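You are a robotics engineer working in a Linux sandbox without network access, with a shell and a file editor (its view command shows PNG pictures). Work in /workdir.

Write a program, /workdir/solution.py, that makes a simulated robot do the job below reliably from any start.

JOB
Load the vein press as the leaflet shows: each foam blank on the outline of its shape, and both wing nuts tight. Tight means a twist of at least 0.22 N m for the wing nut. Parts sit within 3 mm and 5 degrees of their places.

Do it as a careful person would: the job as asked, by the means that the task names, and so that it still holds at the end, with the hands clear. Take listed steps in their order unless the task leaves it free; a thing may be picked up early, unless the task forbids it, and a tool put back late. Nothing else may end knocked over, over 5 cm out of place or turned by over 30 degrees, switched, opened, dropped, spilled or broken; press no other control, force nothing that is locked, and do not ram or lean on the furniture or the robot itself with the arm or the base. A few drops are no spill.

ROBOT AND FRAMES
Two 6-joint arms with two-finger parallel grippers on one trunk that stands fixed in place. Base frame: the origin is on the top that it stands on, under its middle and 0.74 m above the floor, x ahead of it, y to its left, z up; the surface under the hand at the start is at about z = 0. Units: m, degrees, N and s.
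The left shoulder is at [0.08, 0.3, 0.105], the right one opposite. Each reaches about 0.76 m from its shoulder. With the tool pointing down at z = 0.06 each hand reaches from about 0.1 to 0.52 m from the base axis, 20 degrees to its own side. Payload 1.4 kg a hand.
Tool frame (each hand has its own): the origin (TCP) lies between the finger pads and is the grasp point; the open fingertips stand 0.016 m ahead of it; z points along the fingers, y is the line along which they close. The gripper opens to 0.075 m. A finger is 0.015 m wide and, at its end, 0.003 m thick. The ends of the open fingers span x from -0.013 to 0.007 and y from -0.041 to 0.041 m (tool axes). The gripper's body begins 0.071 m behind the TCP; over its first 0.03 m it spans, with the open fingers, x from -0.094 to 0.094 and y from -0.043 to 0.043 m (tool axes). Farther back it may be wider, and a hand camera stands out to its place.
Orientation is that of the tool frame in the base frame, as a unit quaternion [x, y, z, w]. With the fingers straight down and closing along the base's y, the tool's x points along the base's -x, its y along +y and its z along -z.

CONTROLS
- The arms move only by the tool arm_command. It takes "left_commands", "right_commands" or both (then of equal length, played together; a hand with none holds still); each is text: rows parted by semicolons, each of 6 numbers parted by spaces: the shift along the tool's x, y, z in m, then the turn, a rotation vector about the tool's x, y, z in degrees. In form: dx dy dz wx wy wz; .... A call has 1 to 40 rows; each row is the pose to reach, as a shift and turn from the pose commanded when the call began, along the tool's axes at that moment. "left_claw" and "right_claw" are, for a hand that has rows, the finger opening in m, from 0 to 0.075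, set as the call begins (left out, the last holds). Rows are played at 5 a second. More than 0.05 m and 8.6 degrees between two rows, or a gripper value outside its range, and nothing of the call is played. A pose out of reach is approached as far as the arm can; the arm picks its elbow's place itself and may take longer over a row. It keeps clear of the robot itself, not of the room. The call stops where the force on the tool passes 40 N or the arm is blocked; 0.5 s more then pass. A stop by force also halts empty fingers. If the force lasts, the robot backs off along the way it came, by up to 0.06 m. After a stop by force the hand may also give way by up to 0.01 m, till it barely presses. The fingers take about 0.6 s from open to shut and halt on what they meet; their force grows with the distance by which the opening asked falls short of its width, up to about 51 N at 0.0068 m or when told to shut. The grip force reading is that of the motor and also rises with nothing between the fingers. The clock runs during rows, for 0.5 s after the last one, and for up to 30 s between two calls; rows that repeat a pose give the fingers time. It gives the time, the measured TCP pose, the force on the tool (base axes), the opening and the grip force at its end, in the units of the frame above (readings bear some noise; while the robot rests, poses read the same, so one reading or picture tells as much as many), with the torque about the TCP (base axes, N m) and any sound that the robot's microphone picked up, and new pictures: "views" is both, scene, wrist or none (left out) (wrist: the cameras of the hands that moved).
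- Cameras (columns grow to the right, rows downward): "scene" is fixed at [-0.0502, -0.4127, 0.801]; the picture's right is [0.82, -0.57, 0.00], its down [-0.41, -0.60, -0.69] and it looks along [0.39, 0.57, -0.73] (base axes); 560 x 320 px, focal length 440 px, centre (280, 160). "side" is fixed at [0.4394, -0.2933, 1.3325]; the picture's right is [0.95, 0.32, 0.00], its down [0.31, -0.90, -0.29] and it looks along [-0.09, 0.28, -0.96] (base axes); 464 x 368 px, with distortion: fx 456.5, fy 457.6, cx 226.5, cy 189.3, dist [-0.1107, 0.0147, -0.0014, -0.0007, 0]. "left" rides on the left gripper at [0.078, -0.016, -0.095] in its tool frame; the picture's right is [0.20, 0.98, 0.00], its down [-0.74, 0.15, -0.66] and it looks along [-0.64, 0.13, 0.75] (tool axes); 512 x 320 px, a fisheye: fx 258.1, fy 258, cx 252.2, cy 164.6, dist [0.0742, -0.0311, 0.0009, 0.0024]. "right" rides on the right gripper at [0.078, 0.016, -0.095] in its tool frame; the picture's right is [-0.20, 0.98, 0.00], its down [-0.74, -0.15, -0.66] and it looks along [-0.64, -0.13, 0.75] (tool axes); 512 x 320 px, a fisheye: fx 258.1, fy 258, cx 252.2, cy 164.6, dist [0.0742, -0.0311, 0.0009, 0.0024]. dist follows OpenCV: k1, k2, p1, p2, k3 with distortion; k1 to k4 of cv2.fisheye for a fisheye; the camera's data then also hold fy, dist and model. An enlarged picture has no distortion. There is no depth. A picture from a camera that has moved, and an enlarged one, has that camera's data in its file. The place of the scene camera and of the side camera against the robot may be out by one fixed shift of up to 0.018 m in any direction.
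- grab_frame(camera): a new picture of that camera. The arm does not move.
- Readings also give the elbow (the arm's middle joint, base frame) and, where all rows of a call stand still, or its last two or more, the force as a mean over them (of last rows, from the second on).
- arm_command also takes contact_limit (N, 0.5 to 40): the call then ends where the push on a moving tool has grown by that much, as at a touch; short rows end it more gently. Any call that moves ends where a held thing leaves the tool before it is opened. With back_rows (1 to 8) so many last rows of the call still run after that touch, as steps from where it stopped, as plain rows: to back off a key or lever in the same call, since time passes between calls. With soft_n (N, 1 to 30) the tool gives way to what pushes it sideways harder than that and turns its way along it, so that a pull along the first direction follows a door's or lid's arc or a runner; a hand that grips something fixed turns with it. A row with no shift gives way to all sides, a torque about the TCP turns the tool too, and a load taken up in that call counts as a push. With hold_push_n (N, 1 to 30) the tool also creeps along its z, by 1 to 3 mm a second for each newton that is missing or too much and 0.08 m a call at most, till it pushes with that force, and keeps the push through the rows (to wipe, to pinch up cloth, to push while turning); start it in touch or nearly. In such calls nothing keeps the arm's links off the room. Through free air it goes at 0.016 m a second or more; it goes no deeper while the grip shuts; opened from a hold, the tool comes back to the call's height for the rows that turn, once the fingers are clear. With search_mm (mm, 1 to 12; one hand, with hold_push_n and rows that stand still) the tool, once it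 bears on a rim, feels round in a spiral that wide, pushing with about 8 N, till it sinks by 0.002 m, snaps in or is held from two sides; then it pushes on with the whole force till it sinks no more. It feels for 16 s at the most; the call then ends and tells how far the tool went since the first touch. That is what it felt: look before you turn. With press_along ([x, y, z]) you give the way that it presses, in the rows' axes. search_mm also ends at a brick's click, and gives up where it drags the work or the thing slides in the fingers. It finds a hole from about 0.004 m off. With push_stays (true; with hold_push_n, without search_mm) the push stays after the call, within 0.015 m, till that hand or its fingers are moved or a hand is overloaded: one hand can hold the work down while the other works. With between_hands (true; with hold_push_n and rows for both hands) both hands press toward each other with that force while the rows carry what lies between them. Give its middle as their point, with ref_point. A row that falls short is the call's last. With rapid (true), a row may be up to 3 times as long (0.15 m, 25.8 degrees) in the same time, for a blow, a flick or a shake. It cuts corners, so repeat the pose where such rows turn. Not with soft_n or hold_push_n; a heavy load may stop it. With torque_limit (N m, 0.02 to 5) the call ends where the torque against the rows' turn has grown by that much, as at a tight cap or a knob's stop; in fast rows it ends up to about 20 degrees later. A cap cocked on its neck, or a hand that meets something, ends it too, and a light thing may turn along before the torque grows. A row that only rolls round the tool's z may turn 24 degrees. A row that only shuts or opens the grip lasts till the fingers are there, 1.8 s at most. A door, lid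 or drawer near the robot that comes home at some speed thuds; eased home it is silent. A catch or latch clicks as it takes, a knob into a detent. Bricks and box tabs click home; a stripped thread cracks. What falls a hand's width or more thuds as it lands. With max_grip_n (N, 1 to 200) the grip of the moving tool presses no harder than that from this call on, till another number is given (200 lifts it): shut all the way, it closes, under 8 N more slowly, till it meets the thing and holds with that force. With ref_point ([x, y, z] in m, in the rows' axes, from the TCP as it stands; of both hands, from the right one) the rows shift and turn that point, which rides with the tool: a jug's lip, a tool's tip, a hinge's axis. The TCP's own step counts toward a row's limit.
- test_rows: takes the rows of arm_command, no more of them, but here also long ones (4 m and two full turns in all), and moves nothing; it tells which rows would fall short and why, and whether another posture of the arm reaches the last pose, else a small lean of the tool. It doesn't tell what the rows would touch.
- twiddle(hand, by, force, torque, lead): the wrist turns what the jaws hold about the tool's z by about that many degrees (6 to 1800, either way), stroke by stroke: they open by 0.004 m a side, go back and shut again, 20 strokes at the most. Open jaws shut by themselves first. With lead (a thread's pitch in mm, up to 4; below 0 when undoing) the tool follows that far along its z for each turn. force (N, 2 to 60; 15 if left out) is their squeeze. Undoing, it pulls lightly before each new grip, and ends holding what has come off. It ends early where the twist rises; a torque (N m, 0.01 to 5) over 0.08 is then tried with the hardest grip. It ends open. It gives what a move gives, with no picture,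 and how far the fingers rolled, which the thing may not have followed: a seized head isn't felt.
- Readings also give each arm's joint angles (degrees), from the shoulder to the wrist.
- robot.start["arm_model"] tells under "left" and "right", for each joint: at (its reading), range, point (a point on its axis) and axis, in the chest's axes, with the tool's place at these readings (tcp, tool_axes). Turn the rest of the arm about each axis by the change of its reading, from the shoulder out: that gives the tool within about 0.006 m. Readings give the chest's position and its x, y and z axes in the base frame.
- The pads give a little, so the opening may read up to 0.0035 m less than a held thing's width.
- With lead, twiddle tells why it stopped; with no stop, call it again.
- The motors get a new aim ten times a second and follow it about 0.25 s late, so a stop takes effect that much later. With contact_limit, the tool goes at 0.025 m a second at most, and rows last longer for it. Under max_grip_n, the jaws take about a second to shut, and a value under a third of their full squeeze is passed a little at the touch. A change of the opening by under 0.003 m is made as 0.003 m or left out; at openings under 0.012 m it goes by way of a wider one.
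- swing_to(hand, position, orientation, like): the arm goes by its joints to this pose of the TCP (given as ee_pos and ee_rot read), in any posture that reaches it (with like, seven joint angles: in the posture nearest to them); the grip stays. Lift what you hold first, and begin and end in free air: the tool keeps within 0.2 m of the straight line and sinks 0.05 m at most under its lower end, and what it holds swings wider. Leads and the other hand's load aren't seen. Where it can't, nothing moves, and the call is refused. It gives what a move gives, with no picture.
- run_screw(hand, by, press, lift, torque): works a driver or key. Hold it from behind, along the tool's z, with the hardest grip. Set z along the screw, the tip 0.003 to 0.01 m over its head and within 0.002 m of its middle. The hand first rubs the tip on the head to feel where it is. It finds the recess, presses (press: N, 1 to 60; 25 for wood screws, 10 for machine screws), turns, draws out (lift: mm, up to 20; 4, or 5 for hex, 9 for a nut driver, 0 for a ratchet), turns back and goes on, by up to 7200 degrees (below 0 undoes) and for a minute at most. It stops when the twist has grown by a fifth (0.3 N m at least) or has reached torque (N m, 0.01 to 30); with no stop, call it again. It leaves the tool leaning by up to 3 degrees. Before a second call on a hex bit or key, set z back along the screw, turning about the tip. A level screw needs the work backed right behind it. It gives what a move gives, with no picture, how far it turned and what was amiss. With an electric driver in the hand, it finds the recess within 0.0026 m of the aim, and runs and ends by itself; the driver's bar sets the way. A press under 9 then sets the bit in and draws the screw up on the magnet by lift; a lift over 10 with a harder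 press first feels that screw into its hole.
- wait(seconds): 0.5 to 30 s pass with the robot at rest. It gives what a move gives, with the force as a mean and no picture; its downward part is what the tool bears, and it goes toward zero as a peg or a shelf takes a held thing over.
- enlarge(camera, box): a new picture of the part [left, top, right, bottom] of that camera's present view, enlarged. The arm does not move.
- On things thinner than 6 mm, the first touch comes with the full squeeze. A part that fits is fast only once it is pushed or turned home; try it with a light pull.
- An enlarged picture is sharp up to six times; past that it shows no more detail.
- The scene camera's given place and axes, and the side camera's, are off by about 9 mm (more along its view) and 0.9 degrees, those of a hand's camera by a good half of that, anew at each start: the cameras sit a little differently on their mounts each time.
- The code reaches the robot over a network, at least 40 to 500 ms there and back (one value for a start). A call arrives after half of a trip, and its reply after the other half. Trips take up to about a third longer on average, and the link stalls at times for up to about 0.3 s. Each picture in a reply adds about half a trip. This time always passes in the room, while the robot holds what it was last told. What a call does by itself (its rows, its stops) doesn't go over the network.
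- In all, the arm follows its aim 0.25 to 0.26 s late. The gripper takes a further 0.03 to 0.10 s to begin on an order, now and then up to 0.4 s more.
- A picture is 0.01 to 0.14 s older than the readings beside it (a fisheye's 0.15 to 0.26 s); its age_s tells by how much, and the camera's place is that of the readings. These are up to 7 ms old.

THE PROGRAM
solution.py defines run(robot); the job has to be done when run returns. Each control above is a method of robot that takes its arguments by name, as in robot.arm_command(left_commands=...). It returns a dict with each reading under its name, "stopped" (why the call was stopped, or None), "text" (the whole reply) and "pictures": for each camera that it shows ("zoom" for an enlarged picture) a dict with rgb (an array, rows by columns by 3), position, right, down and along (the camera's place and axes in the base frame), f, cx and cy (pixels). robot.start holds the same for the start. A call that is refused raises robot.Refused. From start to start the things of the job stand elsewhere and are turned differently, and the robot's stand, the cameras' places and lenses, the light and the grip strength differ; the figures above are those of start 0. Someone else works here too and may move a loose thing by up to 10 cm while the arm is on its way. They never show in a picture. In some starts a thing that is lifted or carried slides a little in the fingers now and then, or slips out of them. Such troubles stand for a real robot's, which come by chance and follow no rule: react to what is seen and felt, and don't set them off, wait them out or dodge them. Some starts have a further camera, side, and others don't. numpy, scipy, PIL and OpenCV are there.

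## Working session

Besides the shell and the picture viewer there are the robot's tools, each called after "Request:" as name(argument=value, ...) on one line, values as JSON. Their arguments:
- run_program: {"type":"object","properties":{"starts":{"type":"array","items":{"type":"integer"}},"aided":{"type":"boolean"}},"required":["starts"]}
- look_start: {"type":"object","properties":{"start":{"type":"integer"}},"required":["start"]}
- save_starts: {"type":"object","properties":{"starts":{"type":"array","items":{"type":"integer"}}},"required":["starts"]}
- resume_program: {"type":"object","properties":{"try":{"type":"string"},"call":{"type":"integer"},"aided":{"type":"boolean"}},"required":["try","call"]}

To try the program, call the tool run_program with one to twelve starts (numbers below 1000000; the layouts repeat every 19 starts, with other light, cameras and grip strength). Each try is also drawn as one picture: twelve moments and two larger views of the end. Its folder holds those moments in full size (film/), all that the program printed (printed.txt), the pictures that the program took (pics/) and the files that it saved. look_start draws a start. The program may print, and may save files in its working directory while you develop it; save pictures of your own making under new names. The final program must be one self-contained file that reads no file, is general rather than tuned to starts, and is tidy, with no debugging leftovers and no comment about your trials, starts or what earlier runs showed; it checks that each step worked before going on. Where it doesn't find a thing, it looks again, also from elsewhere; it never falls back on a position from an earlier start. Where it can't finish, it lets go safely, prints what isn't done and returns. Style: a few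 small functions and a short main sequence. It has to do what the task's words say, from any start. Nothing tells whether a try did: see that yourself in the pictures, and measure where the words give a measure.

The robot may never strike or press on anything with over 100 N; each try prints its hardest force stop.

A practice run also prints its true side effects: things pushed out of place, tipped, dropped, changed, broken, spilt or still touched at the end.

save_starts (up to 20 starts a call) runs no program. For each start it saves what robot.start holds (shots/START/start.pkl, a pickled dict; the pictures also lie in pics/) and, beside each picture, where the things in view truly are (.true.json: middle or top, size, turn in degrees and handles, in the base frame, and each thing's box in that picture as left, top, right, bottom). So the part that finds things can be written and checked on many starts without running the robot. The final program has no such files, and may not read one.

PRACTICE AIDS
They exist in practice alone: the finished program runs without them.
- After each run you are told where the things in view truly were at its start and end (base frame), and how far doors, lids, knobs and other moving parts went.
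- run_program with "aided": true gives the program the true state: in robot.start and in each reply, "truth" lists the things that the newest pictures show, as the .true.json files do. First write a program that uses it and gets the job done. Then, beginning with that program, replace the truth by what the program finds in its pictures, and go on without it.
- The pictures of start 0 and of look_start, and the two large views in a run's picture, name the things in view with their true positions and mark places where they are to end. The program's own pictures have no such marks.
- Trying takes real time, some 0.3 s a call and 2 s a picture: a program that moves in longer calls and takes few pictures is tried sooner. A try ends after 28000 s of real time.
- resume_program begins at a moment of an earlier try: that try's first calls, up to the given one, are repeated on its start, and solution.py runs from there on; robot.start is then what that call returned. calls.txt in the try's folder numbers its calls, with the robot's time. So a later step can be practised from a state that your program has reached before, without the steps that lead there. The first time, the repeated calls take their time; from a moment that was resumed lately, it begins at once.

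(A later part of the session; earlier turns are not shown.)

```bash
cd /workdir; ls; ls src dev; wc -l src/*.py; cat src/a_geom.py src/b_parts.py
```

```text
dev
pics
runs
shots
solution.py
src
start0
dev:
__pycache__
cal0.py
col1.py
col2.py
err1.py
fing.py
fr1.py
geo1.py
geo2.py
harness.py
hnd.py
kin.py
lib.py
mont.py
off1.py
off2.py
off3.py
off4.py
off5.py
off6.py
outl.py
pegs.py
plans.py
reach.py
rig.py
shp.py
t1.py
t2.py
t3.py
vis.py
why.py

src:
a_geom.py
b_parts.py
c_see.py
d_belief.py
e_chain.py
f_arm.py
g_scene.py
h_move.py
i_hold.py
j_job.py
k_nuts.py
  147 src/a_geom.py
   72 src/b_parts.py
  149 src/c_see.py
   72 src/d_belief.py
   58 src/e_chain.py
  148 src/f_arm.py
  263 src/g_scene.py
  201 src/h_move.py
  158 src/i_hold.py
  206 src/j_job.py
   95 src/k_nuts.py
 1569 total
import itertools
import math
from collections import namedtuple
from contextlib import suppress

import cv2
import numpy as np
from scipy.spatial import ConvexHull
from scipy.spatial.transform import Rotation

MM, DEG = 1e-3, math.pi / 180
inv, norm = np.linalg.inv, np.linalg.norm


# ---------------------------------------------------------------- poses

def pose(twist):
    """The 4 x 4 pose for a rotation vector followed by a position."""
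    T = np.eye(4)
    T[:3, :3] = cv2.Rodrigues(np.array(twist[:3], float))[0]
    T[:3, 3] = twist[3:]
    return T


def twist_of(T):
    return np.r_[Rotation.from_matrix(T[:3, :3]).as_rotvec(), T[:3, 3]]


def shift(x=0.0, y=0.0, z=0.0):
    T = np.eye(4)
    T[:3, 3] = x, y, z
    return T


def turn(axis, angle):
    i, j = {"x": (1, 2), "y": (2, 0), "z": (0, 1)}[axis]
    T = np.eye(4)
    T[i, i] = T[j, j] = math.cos(angle)
    T[j, i] = math.sin(angle)
    T[i, j] = -T[j, i]
    return T


def carry(T, points):
    return np.asarray(points) @ T[:3, :3].T + T[:3, 3]


def adjoint(T):
    """Takes a twist in the frame T to the frame in which T is given."""
    A = np.zeros((6, 6))
    A[:3, :3] = A[3:, 3:] = T[:3, :3]
    A[3:, :3] = np.cross(T[:3, 3], T[:3, :3].T).T
    return A


def heading(T):
    return math.atan2(T[1, 0], T[0, 0])


def unit(v):
    return v / (norm(v, axis=-1, keepdims=True) + 1e-12)


DOWN = turn("y", math.pi)


# ---------------------------------------------------------------- shapes

def edge(a, b, face1, face2):
    """Points along an edge: each with its stretch of the edge and the normals of the two faces."""
    n = int(np.clip(round(norm(b - a) / (2 * MM)), 1, 40))
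    return [(a + (b - a) * (i + 0.5) / n, (b - a) / n, face1, face2) for i in range(n)]


def rim(x, y, radius, height):
    """The same for both mouths of a round hole."""
    return [(np.array([x + radius * u, y + radius * v, z]) * MM, np.array([-v, u, 0]) * radius * 0.4 * MM,
             (0, 0, up), (0, 0, up)) for u, v in ring(1, 16) for z, up in ((0, -1), (height, 1))]


class Shape:
    """A union of convex bodies, given by their corners in mm, with round holes (x, y, radius, height)."""

    def __init__(self, *bodies, holes=()):
        planes, edges = [], []
        for corners in bodies:
            hull = ConvexHull(np.asarray(corners, float) * MM)
            planes.append(hull.equations[np.unique(hull.equations.round(5) + 0.0, axis=0, return_index=True)[1]])
            for (i, k), j in np.ndenumerate(hull.neighbors):
                faces = hull.equations[[i, j], :3]
                if i < j and faces[0] @ faces[1] < 0.99999:
                    edges += edge(*hull.points[np.delete(hull.simplices[i], k)], *faces)
        self.planes = np.concatenate(planes)
        self.firsts = np.cumsum([0] + [len(p) for p in planes[:-1]])
        self.corners = np.concatenate(bodies) * MM
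        edges = np.array(edges)
        points = np.r_[self.corners, edges[:, 0]]
        self.cloud = points[np.unique((points / (3 * MM)).round(), axis=0, return_index=True)[1]]
        self.middle = (points.min(0) + points.max(0)) / 2
        self.radius = norm(points - self.middle, axis=1).max()
        aside = (edges[:, 2] - edges[:, 3]) * 0.3 * MM
        bare = np.minimum(self.distance(edges[:, 0] + aside), self.distance(edges[:, 0] - aside)) > -1e-6
        self.edges = np.concatenate([edges[bare]] + [rim(*hole) for hole in holes])

    def top_only(self):
        """The same shape, to be matched by its top face alone."""
        top = self.edges[self.edges[:, 0, 2] > self.corners[:, 2].max() - 1e-6]
        sides = top[:, 2:, 2] < 0.5
        top[:, 2:][sides] = top[:, 2:][sides] * 0.01 - [0, 0, 1]
        self.edges = top
        return self

    def squashed(self, along, width):
        """The same convex shape, pressed to that width along a direction."""
        share = max(0, 1 - width / np.ptp(self.corners @ along))
        return Shape((self.corners - share * np.outer((self.corners - self.middle) @ along, along)) / MM)

    def distance(self, points):
        """How far the points are outside, at the least."""
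        heights = self.planes[:, :3] @ points.T + self.planes[:, 3:]
        return np.maximum.reduceat(heights, self.firsts).min(0)

    def hides(self, eye, points, grow):
        """Which of the points lie behind the shape, grown by that much."""
        room = grow - self.planes[:, 3:] - self.planes[:, :3] @ eye[:, None]
        rate = self.planes[:, :3] @ (points - eye).T
        reach = room / np.where(rate == 0, 1e-12, rate)
        enter = np.maximum.reduceat(np.where(rate < 0, reach, 0), self.firsts)
        leave = np.minimum.reduceat(np.where(rate >= 0, reach, 1), self.firsts)
        return (np.maximum(enter, 0) < np.minimum(leave, 1)).any(0)


def ring(radius, n=24, x=0.0, y=0.0):
    angles = np.arange(n) * 2 * math.pi / n
    return np.c_[x + radius * np.cos(angles), y + radius * np.sin(angles)]


def box(xs, ys, zs):
    return np.array(list(itertools.product(xs, ys, zs)), float)


def prism(outline, *heights):
    return np.array([(x, y, z) for x, y in outline for z in heights])


def lathe(*profile, x=0.0, y=0.0, n=24):
    return np.concatenate([prism(ring(radius, n, x, y), z) for radius, z in profile])


# ---------------------------------------------------------------- the parts, in mm, each standing on its z = 0

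def blank(*half_widths):
    return Shape(prism([(x, side * y) for x, y in zip(STATIONS, half_widths) for side in (1, -1)], 0, 3))


def slab(length, width, height):
    return box((-length / 2, length / 2), (-width / 2, width / 2), (0, height))


def finger(side):
    """A finger in the tool's axes, with its pad at y = 0; only its last 50 mm are matched with pictures."""
    cuts = [box((x, 7), (side * inner, side * outer), (z,)) for z, x, inner, outer in (
        (16, -4, 0, 2.8), (2.6, -16.2, 0, 5.2), (-11.2, -28.6, 0.8, 7.6), (-39, -54.1, 2.6, 19.2),
        (-47, -70, 3, 24), (-52, -92, 3, 27), (-66, -92, 3, 27))]
    shape = Shape(*[np.r_[a, b] for a, b in zip(cuts, cuts[1:])])
    shape.edges = shape.edges[shape.edges[:, 0, 2] > -34 * MM]
    return shape


FINGERS = finger(1), finger(-1)
PALM = Shape(box((-96, 13), (-48, 48), (-60, -95)))
WRIST = Shape(box((-96, -12), (-32, 32), (-95, -135)), lathe((85, -135), (85, -205), x=-44, n=8),
              box((-12, 90), (-25, 25), (-111, -129)),
              [(x, y, z) for x, z in ((66, -104), (85, -88), (107, -115), (88, -132)) for y in (-32, 32)])
POSTS, KEY = (-70, 70), (-54, 18)
POST_HOLES = [(x, 0, 4.6, 14) for x in POSTS]
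WING = [(7, 2), (19.8, 9), (21.3, 20.2), (20.3, 22.4), (18.1, 23.8), (14, 23.8), (11.7, 22.8), (7, 12.1)]
STATIONS = (-44, -40, -35, -28, -20, -12, -4, 4, 12, 20, 28, 35, 40, 44)

BOARD = Shape(slab(640, 300, 9))
RODS = [lathe((4, 12), (4, 93), (3, 94), x=x, n=16) for x in POSTS]
PLATE, STUDS = Shape(slab(190, 80, 12)), Shape(*RODS)
BASE = Shape(slab(190, 80, 12), lathe((3, 10), (3, 54), (1, 57), x=KEY[0], y=KEY[1], n=16), *RODS)
MOULD = Shape(slab(170, 56, 14), holes=POST_HOLES + [(*KEY, 3.6, 14)])
PALE_MOULD = Shape(slab(170, 56, 14), holes=POST_HOLES + [(*KEY, 3.6, 14)]).top_only()
BAR = Shape(slab(170, 32, 14), holes=POST_HOLES).top_only()
LEAF = blank(1.4, 7.5, 12.1, 16.7, 20, 21.8, 21.9, 20.7, 18.4, 15.3, 11.4, 7.4, 4.3, 1.4)
PETAL = blank(1.4, 3.7, 6.4, 9.9, 13.8, 17.3, 20.4, 22.8, 24, 23.7, 21.4, 17.1, 11.8, 1.4)
WASHER = Shape(lathe((11, 0), (11, 9)), holes=[(0, 0, 4.6, 9)])
NUT = Shape(lathe((8, 0), (8.5, 0.5), (8.5, 12.5), (8, 13)),
            *[[(side * x, y, z) for x, z in WING for y in (-1.9, 1.9)] for side in (1, -1)], holes=[(0, 0, 4.5, 13)])
SLABS, KEYED, BLANKS = (MOULD, PALE_MOULD, BAR), (BASE, MOULD, PALE_MOULD), (LEAF, PETAL)

TABLE = Shape(box((-900, 900), (-900, 900), (-200, 0)))
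BACKDROP = Shape([(x, y, z) for x, z in ((4, 0), (135, 280), (300, 280), (300, 0)) for y in (-400, 400)],
                 *[box((-60, 300), (side * 460, side * 900), (0, 270)) for side in (1, -1)])
STANDS = Shape(*[lathe((4, 9), (4, 17), x=x, y=-275, n=8) for x in (-179, -249)],
               *[box((x - 11, x + 11), (-202, -138), (9, 17)) for x in (-135, -225)])
UNSEEN = Shape(box((0, 900), (-900, 900), (0, 125)), box((440, 900), (-900, 900), (0, 280)))
MAST = Shape(box((-120, 50), (-50, 50), (0, 900)))

BOARD_TOP, STAND_TOP, POST_TOP, HOVER = 9 * MM, 17 * MM, 94 * MM, 45 * MM
SEAT, PITCH, FIRST_TURN, WINGS_CLEAR = 85 * MM, 1.25 * MM, 140 * DEG, 59 * MM
TWIST = 0.35
UPRIGHT = np.eye(4)
LYING = shift(z=8.5 * MM) @ turn("x", 90 * DEG) @ shift(z=-12 * MM)

# Colours against the board's, as ranges of log(red / green), log(green / blue) and log(brightness).
TAN = (-0.06, 0.07), (-0.09, 0.12), (-1.0, 0.6)
SLATE = (-0.45, -0.17), (-0.65, -0.33), (-1.4, -0.02)
TEAL = (-1.5, -0.35), (-0.5, 0.1), (-1.5, 0.5)
CREAM = (-0.19, -0.03), (-0.25, -0.06), (-0.7, 0.8)
BLUE = (-1.0, -0.2), (-1.4, -0.52), (-1.5, 0.5)
SILVER = (-0.27, -0.09), (-0.5, -0.23), (-0.45, 1.0)
STEEL = (-0.35, -0.03), (-0.55, -0.12), (-1.0, 1.0)
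GREEN = (-3.0, -0.6), (0.05, 2.0), (-2.0, 0.3)
RED = (0.7, 3.5), (-1.5, 0.1), (-2.0, 0.3)
BLACK = (-0.35, 0.08), (-0.55, 0.0), (-3.5, -0.62)
GOLD = (-0.15, 0.6), (0.15, 3.0), (-2.0, 0.8)
```

```bash
cd /workdir; cat src/c_see.py src/d_belief.py
```

```text
# ---------------------------------------------------------------- pictures

class Picture:
    """A hand camera's picture, fisheye or enlarged; points are given in the camera's own axes."""

    def __init__(self, data, tan=None):
        self.rgb = np.asarray(data["rgb"], np.float32)
        self.size = np.array(self.rgb.shape[1::-1])
        self.f = np.array([data["f"], data.get("fy", data["f"])])
        self.centre = np.array([data["cx"], data["cy"]]) - 0.5
        self.bend = np.r_[data["dist"][3::-1], 1.0] if data.get("model") == "fisheye" else None
        self.tan = self.board_colour(tan)

    def board_colour(self, known):
        """The board's colour, by which all others are judged."""
        logs = np.log(self.rgb.reshape(-1, 3)[::7] + 4)
        red, yellow = logs[:, 0] - logs[:, 1], logs[:, 1] - logs[:, 2]
        tan = (red > 0.03) & (red < 0.35) & (yellow > 0.2) & (yellow < 0.6) & (logs[:, 1] > 4.2)
        if tan.mean() > 0.08:
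            return np.median(logs[tan], 0)
        return np.log([190, 160, 112]) if known is None else known

    def project(self, points):
        if self.bend is None:
            return points[:, :2] / np.maximum(points[:, 2:], 1e-4) * self.f + self.centre
        angle = np.arctan2(norm(points[:, :2], axis=1), points[:, 2])
        radius = angle * np.polyval(self.bend, np.minimum(angle ** 2, 2))
        return unit(points[:, :2]) * radius[:, None] * self.f + self.centre

    def rays(self, pixels):
        flat = (pixels - self.centre) / self.f
        if self.bend is None:
            return np.c_[flat, np.ones(len(flat))]
        radius = angle = norm(flat, axis=1)
        for _ in range(4):
            angle = radius / np.polyval(self.bend, angle ** 2)
        return np.c_[unit(flat) * np.sin(angle)[:, None], np.cos(angle)]

    def shows(self, points, border=3):
        pixels = self.project(points)
        return (points[:, 2] > 0.02) & (pixels > border).all(1) & (pixels < self.size - 1 - border).all(1)

    def at(self, pixels):
        return cv2.remap(self.rgb, pixels.astype(np.float32), None, cv2.INTER_LINEAR, borderMode=cv2.BORDER_REPLICATE)

    def likeness(self, rgb, colour):
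        """From 0 to 1: how well the samples lie within the colour's ranges."""
        red, green, blue = np.moveaxis(np.log(rgb + 4) - self.tan, -1, 0)
        inside = [np.minimum(value - low, high - value) / soft for value, (low, high), soft in
                  zip((red - green, green - blue, (red + green + blue) / 3), colour, (0.05, 0.07, 0.25))]
        return np.clip(0.5 + np.min(inside, 0), 0, 1)


def visible_edges(picture, shape, T, others):
    """The shape's edge points that the camera sees, and which of them lie on its outline."""
    eye = inv(T)[:3, 3]
    edges = shape.edges
    front = np.einsum("nkj,nj->nk", edges[:, 2:], eye - edges[:, 0]) > 0
    bend = np.einsum("nj,nj->n", edges[:, 2], edges[:, 3])
    outline = front[:, 0] != front[:, 1]
    keep = outline | front.all(1) & ((bend < 0.8) | (bend == 1))
    keep[keep] = picture.shows(carry(T, edges[keep, 0]))
    keep[keep] = ~shape.hides(eye, edges[keep, 0], -0.1 * MM)
    for other, place, grow in others:
        into = inv(place) @ T
        points = edges[keep, 0] + unit(eye - edges[keep, 0]) * 2 * MM
        keep[keep] = ~other.hides(carry(into, eye), carry(into, points), grow)
    return edges[keep], outline[keep]


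def visible_pieces(picture, pieces, T, others):
    """The same for a body of several pieces (shape, colour, place), with the colour's ranges for each point."""
    found = []
    for piece in pieces:
        shape, colour, at = piece
        rest = [(other[0], T @ other[2], 0.3 * MM) for other in pieces if other is not piece]
        edges, outline = visible_edges(picture, shape, T @ at, [*others, *rest])
        edges = edges @ at[:3, :3].T
        edges[:, 0] += at[:3, 3]
        found.append((edges, outline, np.broadcast_to(colour, (len(edges), 3, 2))))
    edges, outline, colours = map(np.concatenate, zip(*found))
    return edges, outline, colours.transpose(1, 2, 0)[..., None]


def edge_slopes(picture, edges, T):
    """For edge points: pixels, outward normals, lengths in pixels, and how a twist of the thing moves them outward."""
    points = carry(T, edges[:, 0])
    pixels = picture.project(points)
    flow = np.stack([picture.project(points + step) - pixels for step in T[:3, :3].T * 1e-5], 2) / 1e-5
    along = np.einsum("nij,nj->ni", flow, edges[:, 1])
    normals = unit(along[:, ::-1] * [1, -1])
    slopes = np.einsum("ni,nij->nj", normals, flow)
    side = np.where(np.einsum("nj,nkj->n", slopes, edges[:, 2:]) < 0, -1, 1)[:, None]
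    return pixels, normals * side, norm(along, axis=1), np.c_[np.cross(edges[:, 0], slopes), slopes] * side


def seek_edges(picture, pixels, normals, outline, colour, reach):
    """How far along its normal each edge shows in the picture, and how well it suits the colour."""
    step = max(0.75, reach / 8)
    offsets = np.arange(-11, 12) * step
    grid = pixels[:, None] + normals[:, None] * offsets[:, None]
    across = normals[:, None, ::-1] * [1, -1]
    rgb = (picture.at(grid) + picture.at(grid + across) + picture.at(grid - across)) / 3
    contrast = norm(rgb[:, 2:] - rgb[:, :-2], axis=2)
    like = picture.likeness(rgb, colour)
    inner, outer = np.maximum(like[:, :-6], like[:, 1:-5]), like[:, 6:]
    suits = np.where(outline[:, None], inner * (1 - 0.8 * outer), np.maximum(inner, outer))
    before, here, after = contrast[:, 1:-3], contrast[:, 2:-2], contrast[:, 3:-1]
    merit = ((here >= before) & (here > after) & (here > 9)) * np.sqrt(here) * (0.15 + suits)
    merit = merit * np.exp(-(offsets[3:-3] / reach) ** 2)
    best = np.arange(len(pixels)), merit.argmax(1)
    peak = 0.5 * (before - after)[best] / np.minimum((before - 2 * here + after)[best], -1e-6)
    return offsets[3:-3][best[1]] + peak * step, np.where(merit[best] > 0, 0.15 + suits[best], 0)


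def fit_shape(picture, pieces, T, spread, others=()):
    """Moves a body from the pose T, with that covariance, onto the picture's edges.

    Gives the pose, the picture's information about a further twist (matrix and vector),
    and the share of the outline that was found; None if too little is in view.
    """
    start, stiffness, reach = T, inv(spread), None
    for step in range(12):
        if step % 3 == 0:
            edges, outline, colour = visible_pieces(picture, pieces, T, others)
        if outline.sum() < 8:
            return None
        pixels, normals, lengths, slopes = edge_slopes(picture, edges, T)
        scale = np.median(norm(slopes[:, 3:], axis=1))
        if reach is None:
            reach = min(2.5 * np.sqrt(np.einsum("ni,ij,nj->n", slopes, spread, slopes).max()),
                        min(0.02, 0.6 * pieces[0][0].radius) * scale)
        noise = math.hypot(0.35, (0.12 if len(pieces) < 3 else 0.25) * MM * scale)
        reach = max(reach, 5 * noise)
        gaps, suits = seek_edges(picture, pixels, normals, outline, colour, reach)
        share = lengths / lengths.sum() * min(lengths.sum() / 8, 25) * np.where(outline, 1, 0.5)
        away, twist = twist_of(inv(start) @ T), np.zeros(6)
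        for width in (reach, reach / 2, max(reach / 4, 1.5 * noise)):
            weights = share * np.minimum(2 * suits, 1) / (1 + ((gaps - slopes @ twist) / width) ** 2) ** 2 / noise ** 2
            matrix, vector = slopes.T * weights @ slopes, slopes.T @ (weights * gaps)
            twist = np.linalg.solve(matrix + stiffness, vector - stiffness @ away)
        T = T @ pose(twist)
        if reach == 5 * noise and np.abs(slopes @ twist).max() < 0.5 * noise:
            break
        reach *= 0.65
    found = (np.abs(gaps - slopes @ twist) < 2.5 * noise) * np.minimum(2.5 * suits, 1)
    return T, matrix, vector - matrix @ twist, np.average(found[outline], weights=lengths[outline])


# ---------------------------------------------------------------- what is known, and how well

class Belief:
    """A Kalman filter over the poses of the things and the errors of the arms and their cameras."""

    SIZE = 160

    def __init__(self):
        self.spread = np.zeros((self.SIZE, self.SIZE))
        self.members, self.used = [], 0

    def enrol(self, member, count):
        self.members.append(member)
        self.used += count
        return slice(self.used - count, self.used)

    def forget(self, slot, spread):
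        self.spread[slot, :] = self.spread[:, slot] = 0
        self.spread[slot, slot] = spread

    def between(self, frame, thing):
        """The thing's pose in the frame, and how the unknowns twist it."""
        T = thing.T
        return inv(frame.T) @ T, adjoint(inv(T)) @ (thing.jacobian() - frame.jacobian())

    def absorb(self, camera, thing, seen, matrix, vector):
        moved = np.zeros(self.SIZE)
        for _ in range(3):
            T, J = self.between(camera, thing)
            gain = self.spread @ J.T @ inv(np.eye(6) + matrix @ J @ self.spread @ J.T)
            step = gain @ (vector - matrix @ (twist_of(inv(seen) @ T) - J @ moved)) - moved
            for member in self.members:
                member.correct(step[member.slot])
            moved += step
        self.spread -= gain @ matrix @ J @ self.spread
        self.spread = (self.spread + self.spread.T) / 2


class Thing:
    """Something with a pose of its own, in the room or in the frame of a parent that carries it."""

    def __init__(self, belief, name, shape=None, colour=None):
        self.belief, self.name, self.shape, self.colour = belief, name, shape, colour
        self.slot = belief.enrol(self, 6)
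        self.parent, self.local, self.last, self.outline, self.keyed = None, None, None, None, 0.0

    @property
    def T(self):
        return self.local if self.parent is None else self.parent.T @ self.local

    def put(self, T, degrees, mm, parent=None):
        """Takes the thing to be at T, give or take so much about and along the room's axes."""
        self.parent, self.local = parent, T if parent is None else inv(parent.T) @ T
        self.belief.forget(self.slot, self.doubt(degrees, mm))

    def doubt(self, degrees, mm):
        axes = np.kron(np.eye(2), self.T[:3, :3])
        return axes.T * np.r_[np.broadcast_to(degrees, 3) * DEG, np.broadcast_to(mm, 3) * MM] ** 2 @ axes

    def loosen(self, degrees, mm):
        self.belief.spread[self.slot, self.slot] += self.doubt(degrees, mm)

    def jacobian(self):
        J = np.zeros((6, Belief.SIZE)) if self.parent is None else self.parent.jacobian()
        J[:, self.slot] = adjoint(self.T)
        return J

    def correct(self, step):
        if self.local is not None and step.any():
            self.local = self.local @ pose(step)
```

```bash
cd /workdir; cat src/e_chain.py src/f_arm.py
```

```text
# ---------------------------------------------------------------- the arms

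class Chain:
    """The joints of one arm: a turn, three parallel bends, a side bend and a roll."""

    def __init__(self, start, hand):
        model, joints = start["arm_model"][hand], [0, 1, 3, 4, 5, 6]
        lift = np.array([0, 0, start["chest position"][2]])
        at, self.range = np.radians(model["at"])[joints], np.radians(model["range"])[joints]
        points, axes = np.array(model["point"])[joints] + lift, np.array(model["axis"])[joints]
        wrist = points[4] + axes[4] * (axes[4] @ (points[5] - points[4]))
        self.side = 1 if hand == "left" else -1
        self.foot = np.r_[points[0, :2], points[1, 2]]
        self.links = norm(np.diff([self.foot, *points[1:4], wrist], axis=0), axis=1)
        self.crook = math.acos((points[3, 2] - points[2, 2]) / self.links[2]) - at[1] - at[2]
        self.hand = shift(*np.array(model["tool_axes"]) @ (model["tcp"] + lift - wrist))

    def frames(self, q):
        """The frames of the six joints, and the tool's."""
        steps = (shift(*self.foot) @ turn("z", -self.side * q[0]),
                 shift(x=self.links[0]) @ turn("y", q[1]),
                 shift(z=self.links[1]) @ turn("y", q[2] + self.crook),
                 shift(z=self.links[2]) @ turn("y", q[3] - self.crook),
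                 shift(z=self.links[3]) @ turn("x", self.side * (math.pi / 2 - q[4])),
                 turn("z", -self.side * q[5]), self.hand)
        return list(itertools.accumulate(steps, np.matmul))

    def tool(self, q):
        return self.frames(q)[-1]

    def twists(self, q):
        """How each joint moves the tool: turn and shift at the base's origin."""
        frames = np.array(self.frames(q)[:6])
        axes = frames[range(6), :3, [2, 1, 1, 1, 0, 2]] * np.array([-self.side, 1, 1, 1, -self.side, -self.side])[:, None]
        return np.c_[axes, np.cross(frames[:, :3, 3], axes)].T

    def solve(self, T):
        """The joint angles for a tool pose, or None if it is too far."""
        x, y, z = T[:3, 3] - T[:3, :3] @ self.hand[:3, 3] - self.foot
        heading = math.atan2(y, x)
        R = turn("z", -heading) @ T
        pitch = (math.atan2(R[0, 2], R[2, 2]) + 1) % (2 * math.pi) - 1
        offset, upper, fore, wrist = self.links
        out, up = math.hypot(x, y) - offset - wrist * math.sin(pitch), z - wrist * math.cos(pitch)
        cosine = (out ** 2 + up ** 2 - upper ** 2 - fore ** 2) / (2 * upper * fore)
        if abs(cosine) > 1:
            return None
        elbow = math.acos(cosine)
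        shoulder = math.atan2(out, up) - math.atan2(fore * math.sin(elbow), upper + fore * cosine)
        R = turn("y", -pitch) @ R
        return np.array([-self.side * heading, shoulder, elbow - self.crook, pitch - shoulder - elbow + self.crook,
                         math.pi / 2 - self.side * math.atan2(-R[1, 2], R[2, 2]),
                         -self.side * math.atan2(-R[0, 1], R[0, 0])])

    def leeway(self, q):
        return min((q - self.range[:, 0]).min(), (self.range[:, 1] - q).min())


class Trouble(Exception):
    """A step did not go as it should."""


class Arm:
    """One arm. Its joints read some degrees off; the belief holds a steady and a passing part of that."""

    PASSING = np.array([0.25, 0.2, 0.2, 0.3, 0.25, 0.25]) * DEG
    SHAKE = np.outer(np.r_[np.linspace(1.4, 0.42, 10) * (-1) ** np.arange(10), 0], [0.5, 1, -1, 1, 1, 1]) * DEG

    def __init__(self, robot, belief, hand):
        self.robot, self.belief, self.hand = robot, belief, hand
        self.chain, self.slot = Chain(robot.start, hand), belief.enrol(self, 12)
        belief.forget(self.slot, np.diag(np.r_[[2.5 * DEG] * 6, self.PASSING] ** 2))
        self.errors, self.sag, self.q, self.adrift = np.zeros(12), np.zeros(6), None, True
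        self.camera = Thing(belief, "camera")
        self.fingers = [Thing(belief, "finger", shape, BLACK) for shape in FINGERS]
        self.read(robot.start)
        shot = robot.start["pictures"][hand]
        self.aim, self.wide = self.q, Picture(shot)
        mount = shift(*shot["position"])
        mount[:3, :3] = Rotation.from_matrix(np.array([shot["right"], shot["down"], shot["along"]]).T).as_matrix()
        self.camera.put(mount, 0, 0, self)
        belief.forget(self.camera.slot, np.diag(np.r_[[0.3 * DEG] * 3, 3 * MM, 3 * MM, 7 * MM] ** 2))

    @property
    def offsets(self):
        return self.errors[:6] + self.errors[6:]

    @property
    def T(self):
        return self.chain.tool(self.q + self.offsets)

    def jacobian(self):
        J = np.zeros((6, Belief.SIZE))
        J[:, self.slot] = np.tile(self.chain.twists(self.q + self.offsets), 2)
        return J

    def correct(self, step):
        self.errors += step

    def read(self, reply):
        self.reply = reply
        T = pose(np.r_[Rotation.from_quat(reply[self.hand + "_ee_rot"]).as_rotvec(), reply[self.hand + "_ee_pos"]])
        before, self.q = self.q, self.chain.solve(T)
        if self.q is None:
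            self.q = np.radians(reply[self.hand + "_joint angles"])[[0, 1, 3, 4, 5, 6]]
        if before is not None:
            passing, kept = slice(self.slot.start + 6, self.slot.stop), math.exp(-norm(self.q - before) / (80 * DEG))
            self.errors[6:] *= kept
            self.belief.spread[passing] *= kept
            self.belief.spread[:, passing] *= kept
            self.belief.spread[passing, passing] += np.diag(self.PASSING ** 2 * (1 - kept ** 2))
        self.opening = reply[self.hand + "_grip_width"]
        for side, thing in zip((1, -1), self.fingers):
            thing.put(self.T @ shift(y=side * self.opening / 2), 0.02, 0.05, self)
        return reply

    def hand_shapes(self):
        return [(f.shape, f.T) for f in self.fingers] + [(PALM, self.T)]

    def joints_for(self, T, leeway=3 * DEG):
        """The true joint angles for a tool pose, if the arm can be told to take them."""
        q = self.chain.solve(T)
        return q if q is not None and self.chain.leeway(q - self.offsets) > leeway else None

    def play(self, aims, claw=None, **options):
        """Commands these joint angles in turn. Raises Trouble if the arm is stopped on the way."""
        if claw is not None:
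            options[self.hand + "_claw"] = float(claw)
        for first in range(0, len(aims), 40):
            origin, batch = inv(self.chain.tool(self.aim)), aims[first:first + 40]
            twists = [twist_of(origin @ self.chain.tool(q)) for q in batch]
            rows = ";".join(" ".join(f"{value:.6f}" for value in np.r_[t[3:], t[:3] / DEG]) for t in twists)
            reply = self.read(self.robot.arm_command(**{self.hand + "_commands": rows}, **options))
            self.aim = batch[-1]
            if reply["stopped"] or any("out of reach" in key for key in reply):
                self.aim, self.adrift = self.q + self.sag, True
                raise Trouble(reply["stopped"] or "out of reach")
        return reply

    def aim_for(self, q):
        return np.clip(q - self.offsets + self.sag, *(self.chain.range + [1.6 * DEG, -1.6 * DEG]).T)

    def between(self, first, last, stride=35 * MM):
        """Even steps from one set of joint angles to another, short enough for rows."""
        tools = [self.chain.tool(q) for q in np.linspace(first, last, 9)]
        steps = np.array([twist_of(inv(a) @ b) for a, b in zip(tools, tools[1:])])
        count = 8 * max(norm(steps[:, 3:], axis=1).max() / stride, norm(steps[:, :3], axis=1).max() / (7.5 * DEG))
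        return list(np.linspace(first, last, int(count) + 2)[1:])

    def route(self, corners, stride=35 * MM, pause=0):
        """The aims that lead through these true joint angles."""
        aims = [self.aim]
        for q in corners:
            aims += self.between(aims[-1], self.aim_for(q), stride)
            aims += aims[-1:] * pause
        return aims[1:]

    def line(self, T, stride=10 * MM):
        """The aims that lead the tool straight to the pose T."""
        start = self.chain.tool(self.aim + self.offsets - self.sag)
        twist = twist_of(inv(start) @ T)
        count = int(max(norm(twist[3:]) / stride, norm(twist[:3]) / (7 * DEG))) + 1
        corners = [self.chain.solve(start @ pose(twist * (i + 1) / count)) for i in range(count)]
        if any(q is None for q in corners):
            raise Trouble("out of reach")
        return self.route(corners)

    def slide(self, T, stride=10 * MM, shake=1.0, **options):
        """Goes straight to T and works off the joints' friction there by a fading shake."""
        aims = self.line(T, stride)
        return self.play(aims + (list(aims[-1] + shake * self.SHAKE) if shake else []), **options)

    def settle(self, T, within=0.7 * MM, **options):
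        """Comes to rest at T in free air, learning how far the joints hang back."""
        for _ in range(4):
            self.slide(T, **options)
            self.sag += np.clip(0.7 * (self.aim - self.q - self.sag), -0.6 * DEG, 0.6 * DEG)
            if norm(self.T[:3, 3] - T[:3, 3]) < within:
                break

    def swing(self, q):
        """Goes by the robot's own planning, which also makes the command known again."""
        self.aim = self.aim_for(q)
        T = self.chain.tool(self.aim)
        self.read(self.robot.swing_to(hand=self.hand, position=T[:3, 3].tolist(),
                                      orientation=Rotation.from_matrix(T[:3, :3]).as_quat().tolist()))
        self.adrift = False

    def grip(self, opening, force=200):
        self.play([self.aim] * 7, claw=opening, max_grip_n=force)

    def shoot(self, point=None, radius=None):
        """A picture from the hand's camera, enlarged round a point in the room if one is given."""
        if point is None:
            self.wide = picture = Picture(self.robot.grab_frame(camera=self.hand)["pictures"][self.hand], self.wide.tan)
            return picture
        local = carry(inv(self.camera.T), [point])
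        half = np.clip(radius / norm(local) * self.wide.f[0], 45, 150)
        middle = np.clip(self.wide.project(local)[0], 20, self.wide.size - 20)
        extent = np.minimum(half, np.minimum(middle, self.wide.size - middle))
        box_ = np.r_[middle - extent, middle + extent].round().astype(int).tolist()
        picture = Picture(self.robot.enlarge(camera=self.hand, box=box_)["pictures"]["zoom"])
        picture.tan = self.wide.tan
        return picture
```

```bash
cd /workdir; cat src/g_scene.py
```

```text
# ---------------------------------------------------------------- finding and following the parts

def stencil(shape, T, cell):
    """The shape's footprint in the pose T as a kernel: positive within, negative round it."""
    reach = int(shape.radius / cell) + 6
    x, y = np.mgrid[-reach:reach + 1, -reach:reach + 1] * cell
    level = min(carry(T, shape.corners)[:, 2].max() / 2, 8.5 * MM)
    gap = shape.distance(carry(inv(T), np.c_[x.ravel(), y.ravel(), np.full(x.size, level)])).reshape(x.shape) / cell
    within, around = gap < 0, (gap > 1) & (gap < 4)
    return np.float32(within / within.sum() - around / around.sum()) / 2


def mismatch(T, spread, seen, matrix, vector):
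    """Chi squared of a picture's evidence against what was believed."""
    pull = vector + matrix @ twist_of(inv(T) @ seen)
    return pull @ (np.linalg.pinv(matrix, 1e-10) - inv(inv(spread) + matrix)) @ pull


class Scene:
    """The board and the parts on it, as the hands' cameras show them."""

    def __init__(self, robot):
        self.belief = belief = Belief()
        self.arms = [Arm(robot, belief, hand) for hand in ("left", "right")]
        self.dice = np.random.default_rng(0)
        self.board = Thing(belief, "board", BOARD, TAN)
        self.base = Thing(belief, "press base", BASE, SLATE)
        self.teal, self.blue = Thing(belief, "teal mould", MOULD, TEAL), Thing(belief, "blue mould", MOULD, BLUE)
        self.cream = Thing(belief, "cream mould", PALE_MOULD, CREAM)
        self.leaf, self.petal = Thing(belief, "leaf blank", LEAF, GREEN), Thing(belief, "petal blank", PETAL, RED)
        self.bar = Thing(belief, "clamp bar", BAR, SILVER)
        self.washers = [Thing(belief, "washer", WASHER, BLACK) for _ in POSTS]
        self.nuts = [Thing(belief, "wing nut", NUT, GOLD) for _ in POSTS]
        self.parts = [self.base, self.teal, self.blue, self.cream, self.bar, self.leaf, self.petal,
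                      *self.washers, *self.nuts]

    def known(self):
        return [part for part in self.parts if part.local is not None]

    def on_board(self, points, beyond=0.0):
        return (np.abs(carry(inv(self.board.T), points)[..., :2]) < BOARD.corners.max(0)[:2] + beyond).all(-1)

    def ahead(self):
        """A frame on the board's far edge whose x points away from the robot, to where the leaflet stands."""
        across = self.board.T @ turn("z", -math.copysign(90 * DEG, self.board.T[0, 1]) + math.pi)
        return across @ shift(x=BOARD.corners[:, 1].max())

    def pieces(self, thing):
        """What moves with the thing and shows where it is: for the base, all that has been put on its posts."""
        if thing is not self.base:
            return [(thing.outline or thing.shape, thing.colour, UPRIGHT)]
        return [(PLATE, SLATE, UPRIGHT), (STUDS, STEEL, UPRIGHT)] + [
            (part.shape, part.colour, part.local) for part in self.known()
            if part.parent is thing and part.shape in (*SLABS, WASHER)]

    def hiders(self, arm, thing):
        camera = inv(arm.camera.T)
        hand = [] if thing in arm.fingers else arm.hand_shapes()
        return [(shape, camera @ T, 1.2 * MM) for shape, T in hand] + [
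            (part.shape, camera @ part.T, 0.3 * MM) for part in self.known()
            if part is not thing and thing not in arm.fingers and not self.twins(part, thing)
            and (part.parent is not thing or part.shape is NUT)]

    def twins(self, one, other):
        """Whether the two are loose parts that look alike."""
        return one.colour is other.colour and one.parent is not self.base

    def level(self, points, but=None):
        """The height of what lies under the points: the table, the board, a blank's stand or the press."""
        layers = [(BOARD, self.board.T, BOARD_TOP), (STANDS, self.ahead(), STAND_TOP)]
        if self.base.local is not None and but is not self.base:
            layers += [(BASE, self.base.T, self.base.T[2, 3] + 12 * MM)] + [
                (part.shape, part.T, part.T[2, 3] + 14 * MM) for part in self.known()
                if part.parent is self.base and part.shape in SLABS and part is not but]
        heights = np.zeros(len(points))
        for shape, T, top in layers:
            within = shape.distance(carry(inv(T), np.c_[points[:, :2], np.full(len(points), top - 2 * MM)])) < 0
            heights[within] = np.maximum(heights[within], top)
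        return heights

    def lay(self, thing, T):
        """Takes a loose part to rest near the pose T: flat on what is under it, unless it lies across an edge."""
        rest = UPRIGHT if thing.shape is not NUT or T[2, 2] > 0.7 else LYING
        middle = carry(T, thing.shape.middle)
        around = carry(T, thing.shape.corners) - middle
        core, whole = self.level(middle + 0.15 * around, thing), self.level(middle + around, thing)
        if core.min() < whole.max():
            return thing.put(T, (6, 6, 30), (100, 100, 5))
        if rest is LYING and T[2, 1] < 0:
            T = T @ turn("z", math.pi)
        roll = turn("z", math.atan2(T[2, 0], T[2, 1])) if rest is LYING else np.eye(4)
        flat = T @ inv(rest @ roll)
        flat = shift(*flat[:2, 3], core.min()) @ turn("z", heading(flat))
        thing.put(flat @ rest @ roll, (0.15, 0.15, 30), (100, 100, 0.3))
        if rest is LYING:
            self.belief.spread[thing.slot, thing.slot] += np.diag(np.r_[2 * DEG, 0, 12 * DEG, 0, 0.5 * MM, 0] ** 2)

    def track(self, arm, picture, thing, guess=None, enough=0.6):
        """Corrects the belief by the thing's edges in the picture. Gives how well they fit, None if out of sight."""
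        T, J = self.belief.between(arm.camera, thing)
        spread = J @ self.belief.spread @ J.T + 1e-12 * np.eye(6)
        widest = np.diag([3 * DEG] * 3 + [8 * MM] * 3) ** 2
        wider = inv(inv(3 * spread + np.diag([0.3 * DEG] * 3 + [0.6 * MM] * 3) ** 2) + inv(widest))
        fit = fit_shape(picture, self.pieces(thing), T if guess is None else guess, wider, self.hiders(arm, thing))
        if fit is None:
            return None
        if self.holes(arm, picture, thing, fit[0]) < 0:
            return 0.0
        if fit[3] > enough:
            if mismatch(T, spread, *fit[:3]) > 40:
                self.belief.spread[thing.slot, thing.slot] += np.diag(twist_of(inv(T) @ fit[0]) ** 2)
            self.belief.absorb(arm.camera, thing, *fit[:3])
            if thing.shape in KEYED and thing.parent is None and len(self.pieces(thing)) < 3:
                self.orient(arm, picture, thing)
        return fit[3]

    def mark(self, arm, picture, thing, T, x, y):
        """How much a spot on a slab's top differs from what lies round it; None if it is out of sight."""
        points = carry(T, prism(np.r_[ring(1.5, 4, x, y), ring(7.5, 12, x, y)], 12.5 if thing is self.base else 14.5) * MM)
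        if not picture.shows(points).all() or any(shape.hides(inv(place)[:3, 3], carry(inv(place), points), grow).any()
                                                  for shape, place, grow in self.hiders(arm, thing)):
            return None
        rgb = picture.at(picture.project(points)[None])[0]
        return norm(np.log(rgb[:4].mean(0) + 4) - np.log(np.median(rgb[4:], 0) + 4))

    def holes(self, arm, picture, thing, T):
        """For a loose slab at T from the camera: how many of its post holes show, or -1 if one is missing."""
        if thing.shape not in SLABS or thing.parent is self.base:
            return 1
        marks = [mark for mark in (self.mark(arm, picture, thing, T, x, 0) for x in POSTS) if mark is not None]
        return len(marks) if min(marks, default=1) > 0.15 else -1

    def orient(self, arm, picture, thing):
        """Turns a mould or the base end for end if its key shows at the other end."""
        marks = [self.mark(arm, picture, thing, inv(arm.camera.T) @ thing.T, *sign * np.array(KEY)) for sign in (1, -1)]
        here, there = [0.3 if mark is None else min(mark, 0.6) for mark in marks]
        thing.keyed += here - there
        if thing.keyed < 0:
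            signs = np.array([-1, -1, 1] * 2)
            self.belief.spread[thing.slot] *= signs[:, None]
            self.belief.spread[:, thing.slot] *= signs
            thing.local, thing.keyed = thing.local @ turn("z", math.pi), -thing.keyed

    def colour_map(self, shots, thing, points):
        """For points in the room: up to 1 where the pictures show the thing's colour, -1 where not, 0 where unseen."""
        total, count = np.zeros((2, len(points)), np.float32)
        for arm, reply, picture in shots:
            arm.read(reply)
            local = carry(inv(arm.camera.T), points)
            seen = picture.shows(local) & (norm(local, axis=1) < 2.2 * arm.camera.T[2, 3])
            for shape, T in arm.hand_shapes():
                seen[seen] = ~shape.hides(carry(inv(T), arm.camera.T[:3, 3]), carry(inv(T), points[seen]), 2 * MM)
            rgb = picture.at(picture.project(local).reshape(200, -1, 2)).reshape(-1, 3)
            total += seen * (2 * picture.likeness(rgb, thing.colour) - 1)
            count += seen
        return total / np.maximum(count, 1)

    def candidates(self, shots, thing, raised=0.0, most=3):
        """Poses at which the thing's footprint suits the colours on the table, the best first."""
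        cell = max(1.5 * MM, thing.shape.radius / 25)
        x, y = np.meshgrid(np.arange(0.05, 0.62, cell), np.arange(200 * int(1.3 / cell / 200 + 1)) * cell - 0.55,
                           indexing="ij")
        points = np.c_[x.ravel(), y.ravel(), np.zeros(x.size)]
        if thing is not self.board:
            points[:, 2] = BOARD_TOP if thing.shape.radius > 0.08 else self.level(points, thing)
        colours = self.colour_map(shots, thing, points + [0, 0, min(thing.shape.corners[:, 2].max(), 12 * MM) + raised])
        if thing is not self.board:
            colours *= self.on_board(points, 0.17) & (carry(inv(self.ahead()), points)[:, 0] < 0.015)
        colours, scores, poses = colours.reshape(x.shape), [], []
        for rest in (LYING, UPRIGHT) if thing.shape is NUT else (UPRIGHT,):
            for angle in np.arange(0, 360, 360 if thing.shape is WASHER else 20 if thing.shape is NUT else 8) * DEG:
                poses.append(turn("z", angle) @ rest)
                scores.append(cv2.filter2D(colours, -1, stencil(thing.shape, poses[-1], cell),
                                           borderType=cv2.BORDER_CONSTANT).ravel())
        best, free, found = np.argmax(scores, 0), np.max(scores, 0), []
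        for twin in self.known():
            if twin is not thing and twin.colour is thing.colour:
                free[norm(points[:, :2] - carry(twin.T, twin.shape.middle)[:2], axis=1) < 0.015] = 0
        while free.max() > 0.35 and len(found) < most:
            at = free.argmax()
            found.append(shift(*points[at]) @ poses[best[at]])
            free[norm((points - points[at])[:, :2], axis=1) < thing.shape.radius] = 0
        return found

    def spot(self, shot, thing):
        """Searches a picture for a loose part. Tells whether it is there."""
        arm, _, picture = shot
        fits, camera = [], inv(arm.camera.T)
        for T in self.candidates([shot], thing):
            yaws = range(0, 360, 45) if thing.shape is NUT else (0, 180) if thing.shape in BLANKS else (0,)
            for yaw in yaws:
                middle = shift(*carry(T, thing.shape.middle))
                guess = camera @ middle @ turn("z", yaw * DEG) @ inv(middle) @ T
                fits.append(self.fit(arm, picture, thing, guess, (3, 3, 6), 6, whole=True))
        quality, seen = max(fits, key=lambda fit: fit[0], default=(0, None))
        if quality < 0.6:
            return False
        if thing.local is not None and thing.shape in (BASE, *SLABS):
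            T, J = self.belief.between(arm.camera, thing)
            seen = seen @ turn("z", math.pi * (seen[:3, 0] @ T[:3, 0] < 0))
            off = twist_of(inv(T) @ seen)
            if off @ inv(J @ self.belief.spread @ J.T + np.diag([2 * DEG] * 3 + [3 * MM] * 3) ** 2) @ off < 16:
                return (self.track(arm, picture, thing, seen) or 0) > 0.6
        self.lay(thing, arm.camera.T @ seen)
        thing.keyed = 0
        if (self.track(arm, picture, thing, seen) or 0) <= 0.6:
            thing.local = None
        return thing.local is not None

    def spot_press(self, shot):
        """Searches a picture for the press by the colour of its top, taking it to have turned the shorter way."""
        arm, _, picture = shot
        top = max([self.base] + [part for part in self.known() if part.parent is self.base and part.shape in SLABS
                                 and part is not self.bar], key=lambda part: part.T[2, 3])
        guesses = [self.base.T] + [T @ turn("z", math.pi * (T[:3, 0] @ self.base.T[:3, 0] < 0))
                                   for T in self.candidates([shot], top, top.T[2, 3] - BOARD_TOP)]
        fits = [self.fit(arm, picture, self.base, inv(arm.camera.T) @ T, (1, 1, 4), 5) for T in guesses]
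        quality, seen = max(fits, key=lambda fit: fit[0])
        if quality > 0.6:
            self.lay(self.base, arm.camera.T @ seen)
        return quality > 0.6 and (self.track(arm, picture, self.base, seen) or 0) > 0.6

    def fit(self, arm, picture, thing, guess, degrees, mm, whole=False):
        """How well the thing fits the picture near a guess, and where; the belief stays as it is."""
        spread = np.diag(np.r_[np.broadcast_to(degrees, 3) * DEG, [mm * MM] * 3] ** 2)
        fit = fit_shape(picture, self.pieces(thing), guess, spread, self.hiders(arm, thing))
        if fit is None or self.holes(arm, picture, thing, fit[0]) < whole:
            return 0.0, guess
        return fit[3] * (self.share_seen(arm, picture, thing, fit[0]) if whole else 1), fit[0]

    def share_seen(self, arm, picture, thing, T):
        """How much of the thing's outline the picture shows, with the thing at T from the camera."""
        eye, edges = inv(T)[:3, 3], thing.shape.edges
        front = np.einsum("nkj,nj->nk", edges[:, 2:], eye - edges[:, 0]) > 0
        whole = edges[front[:, 0] != front[:, 1]]
        whole = whole[~thing.shape.hides(eye, whole[:, 0], -0.1 * MM)]
        shown, outline = visible_edges(picture, thing.shape, T, self.hiders(arm, thing))
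        return norm(shown[outline, 1], axis=1).sum() / norm(whole[:, 1], axis=1).sum()

    def take_stock(self, shots):
        """Finds the board and the parts in pictures from afar, and with them the arms' errors."""
        for parts in ([self.base], [self.board, *self.parts[1:]]):
            boards = self.candidates(shots, self.board, most=1)
            if not boards:
                raise Trouble("the board is not in sight")
            self.board.put(boards[0], (0.1, 0.1, 4), (20, 20, 0.3))
            for part, shot in itertools.product(parts, shots):
                self.review(shot, [part])

    def review(self, shot, parts):
        arm, reply, picture = shot
        arm.read(reply)
        for part in parts:
            if part is self.board or part.local is not None and self.unsure(arm, part) < 10 * MM:
                self.track(arm, picture, part)
            else:
                self.spot(shot, part)

    def unsure(self, arm, thing):
        J = self.belief.between(arm.camera, thing)[1][3:]
        return math.sqrt(np.trace(J @ self.belief.spread @ J.T))
```

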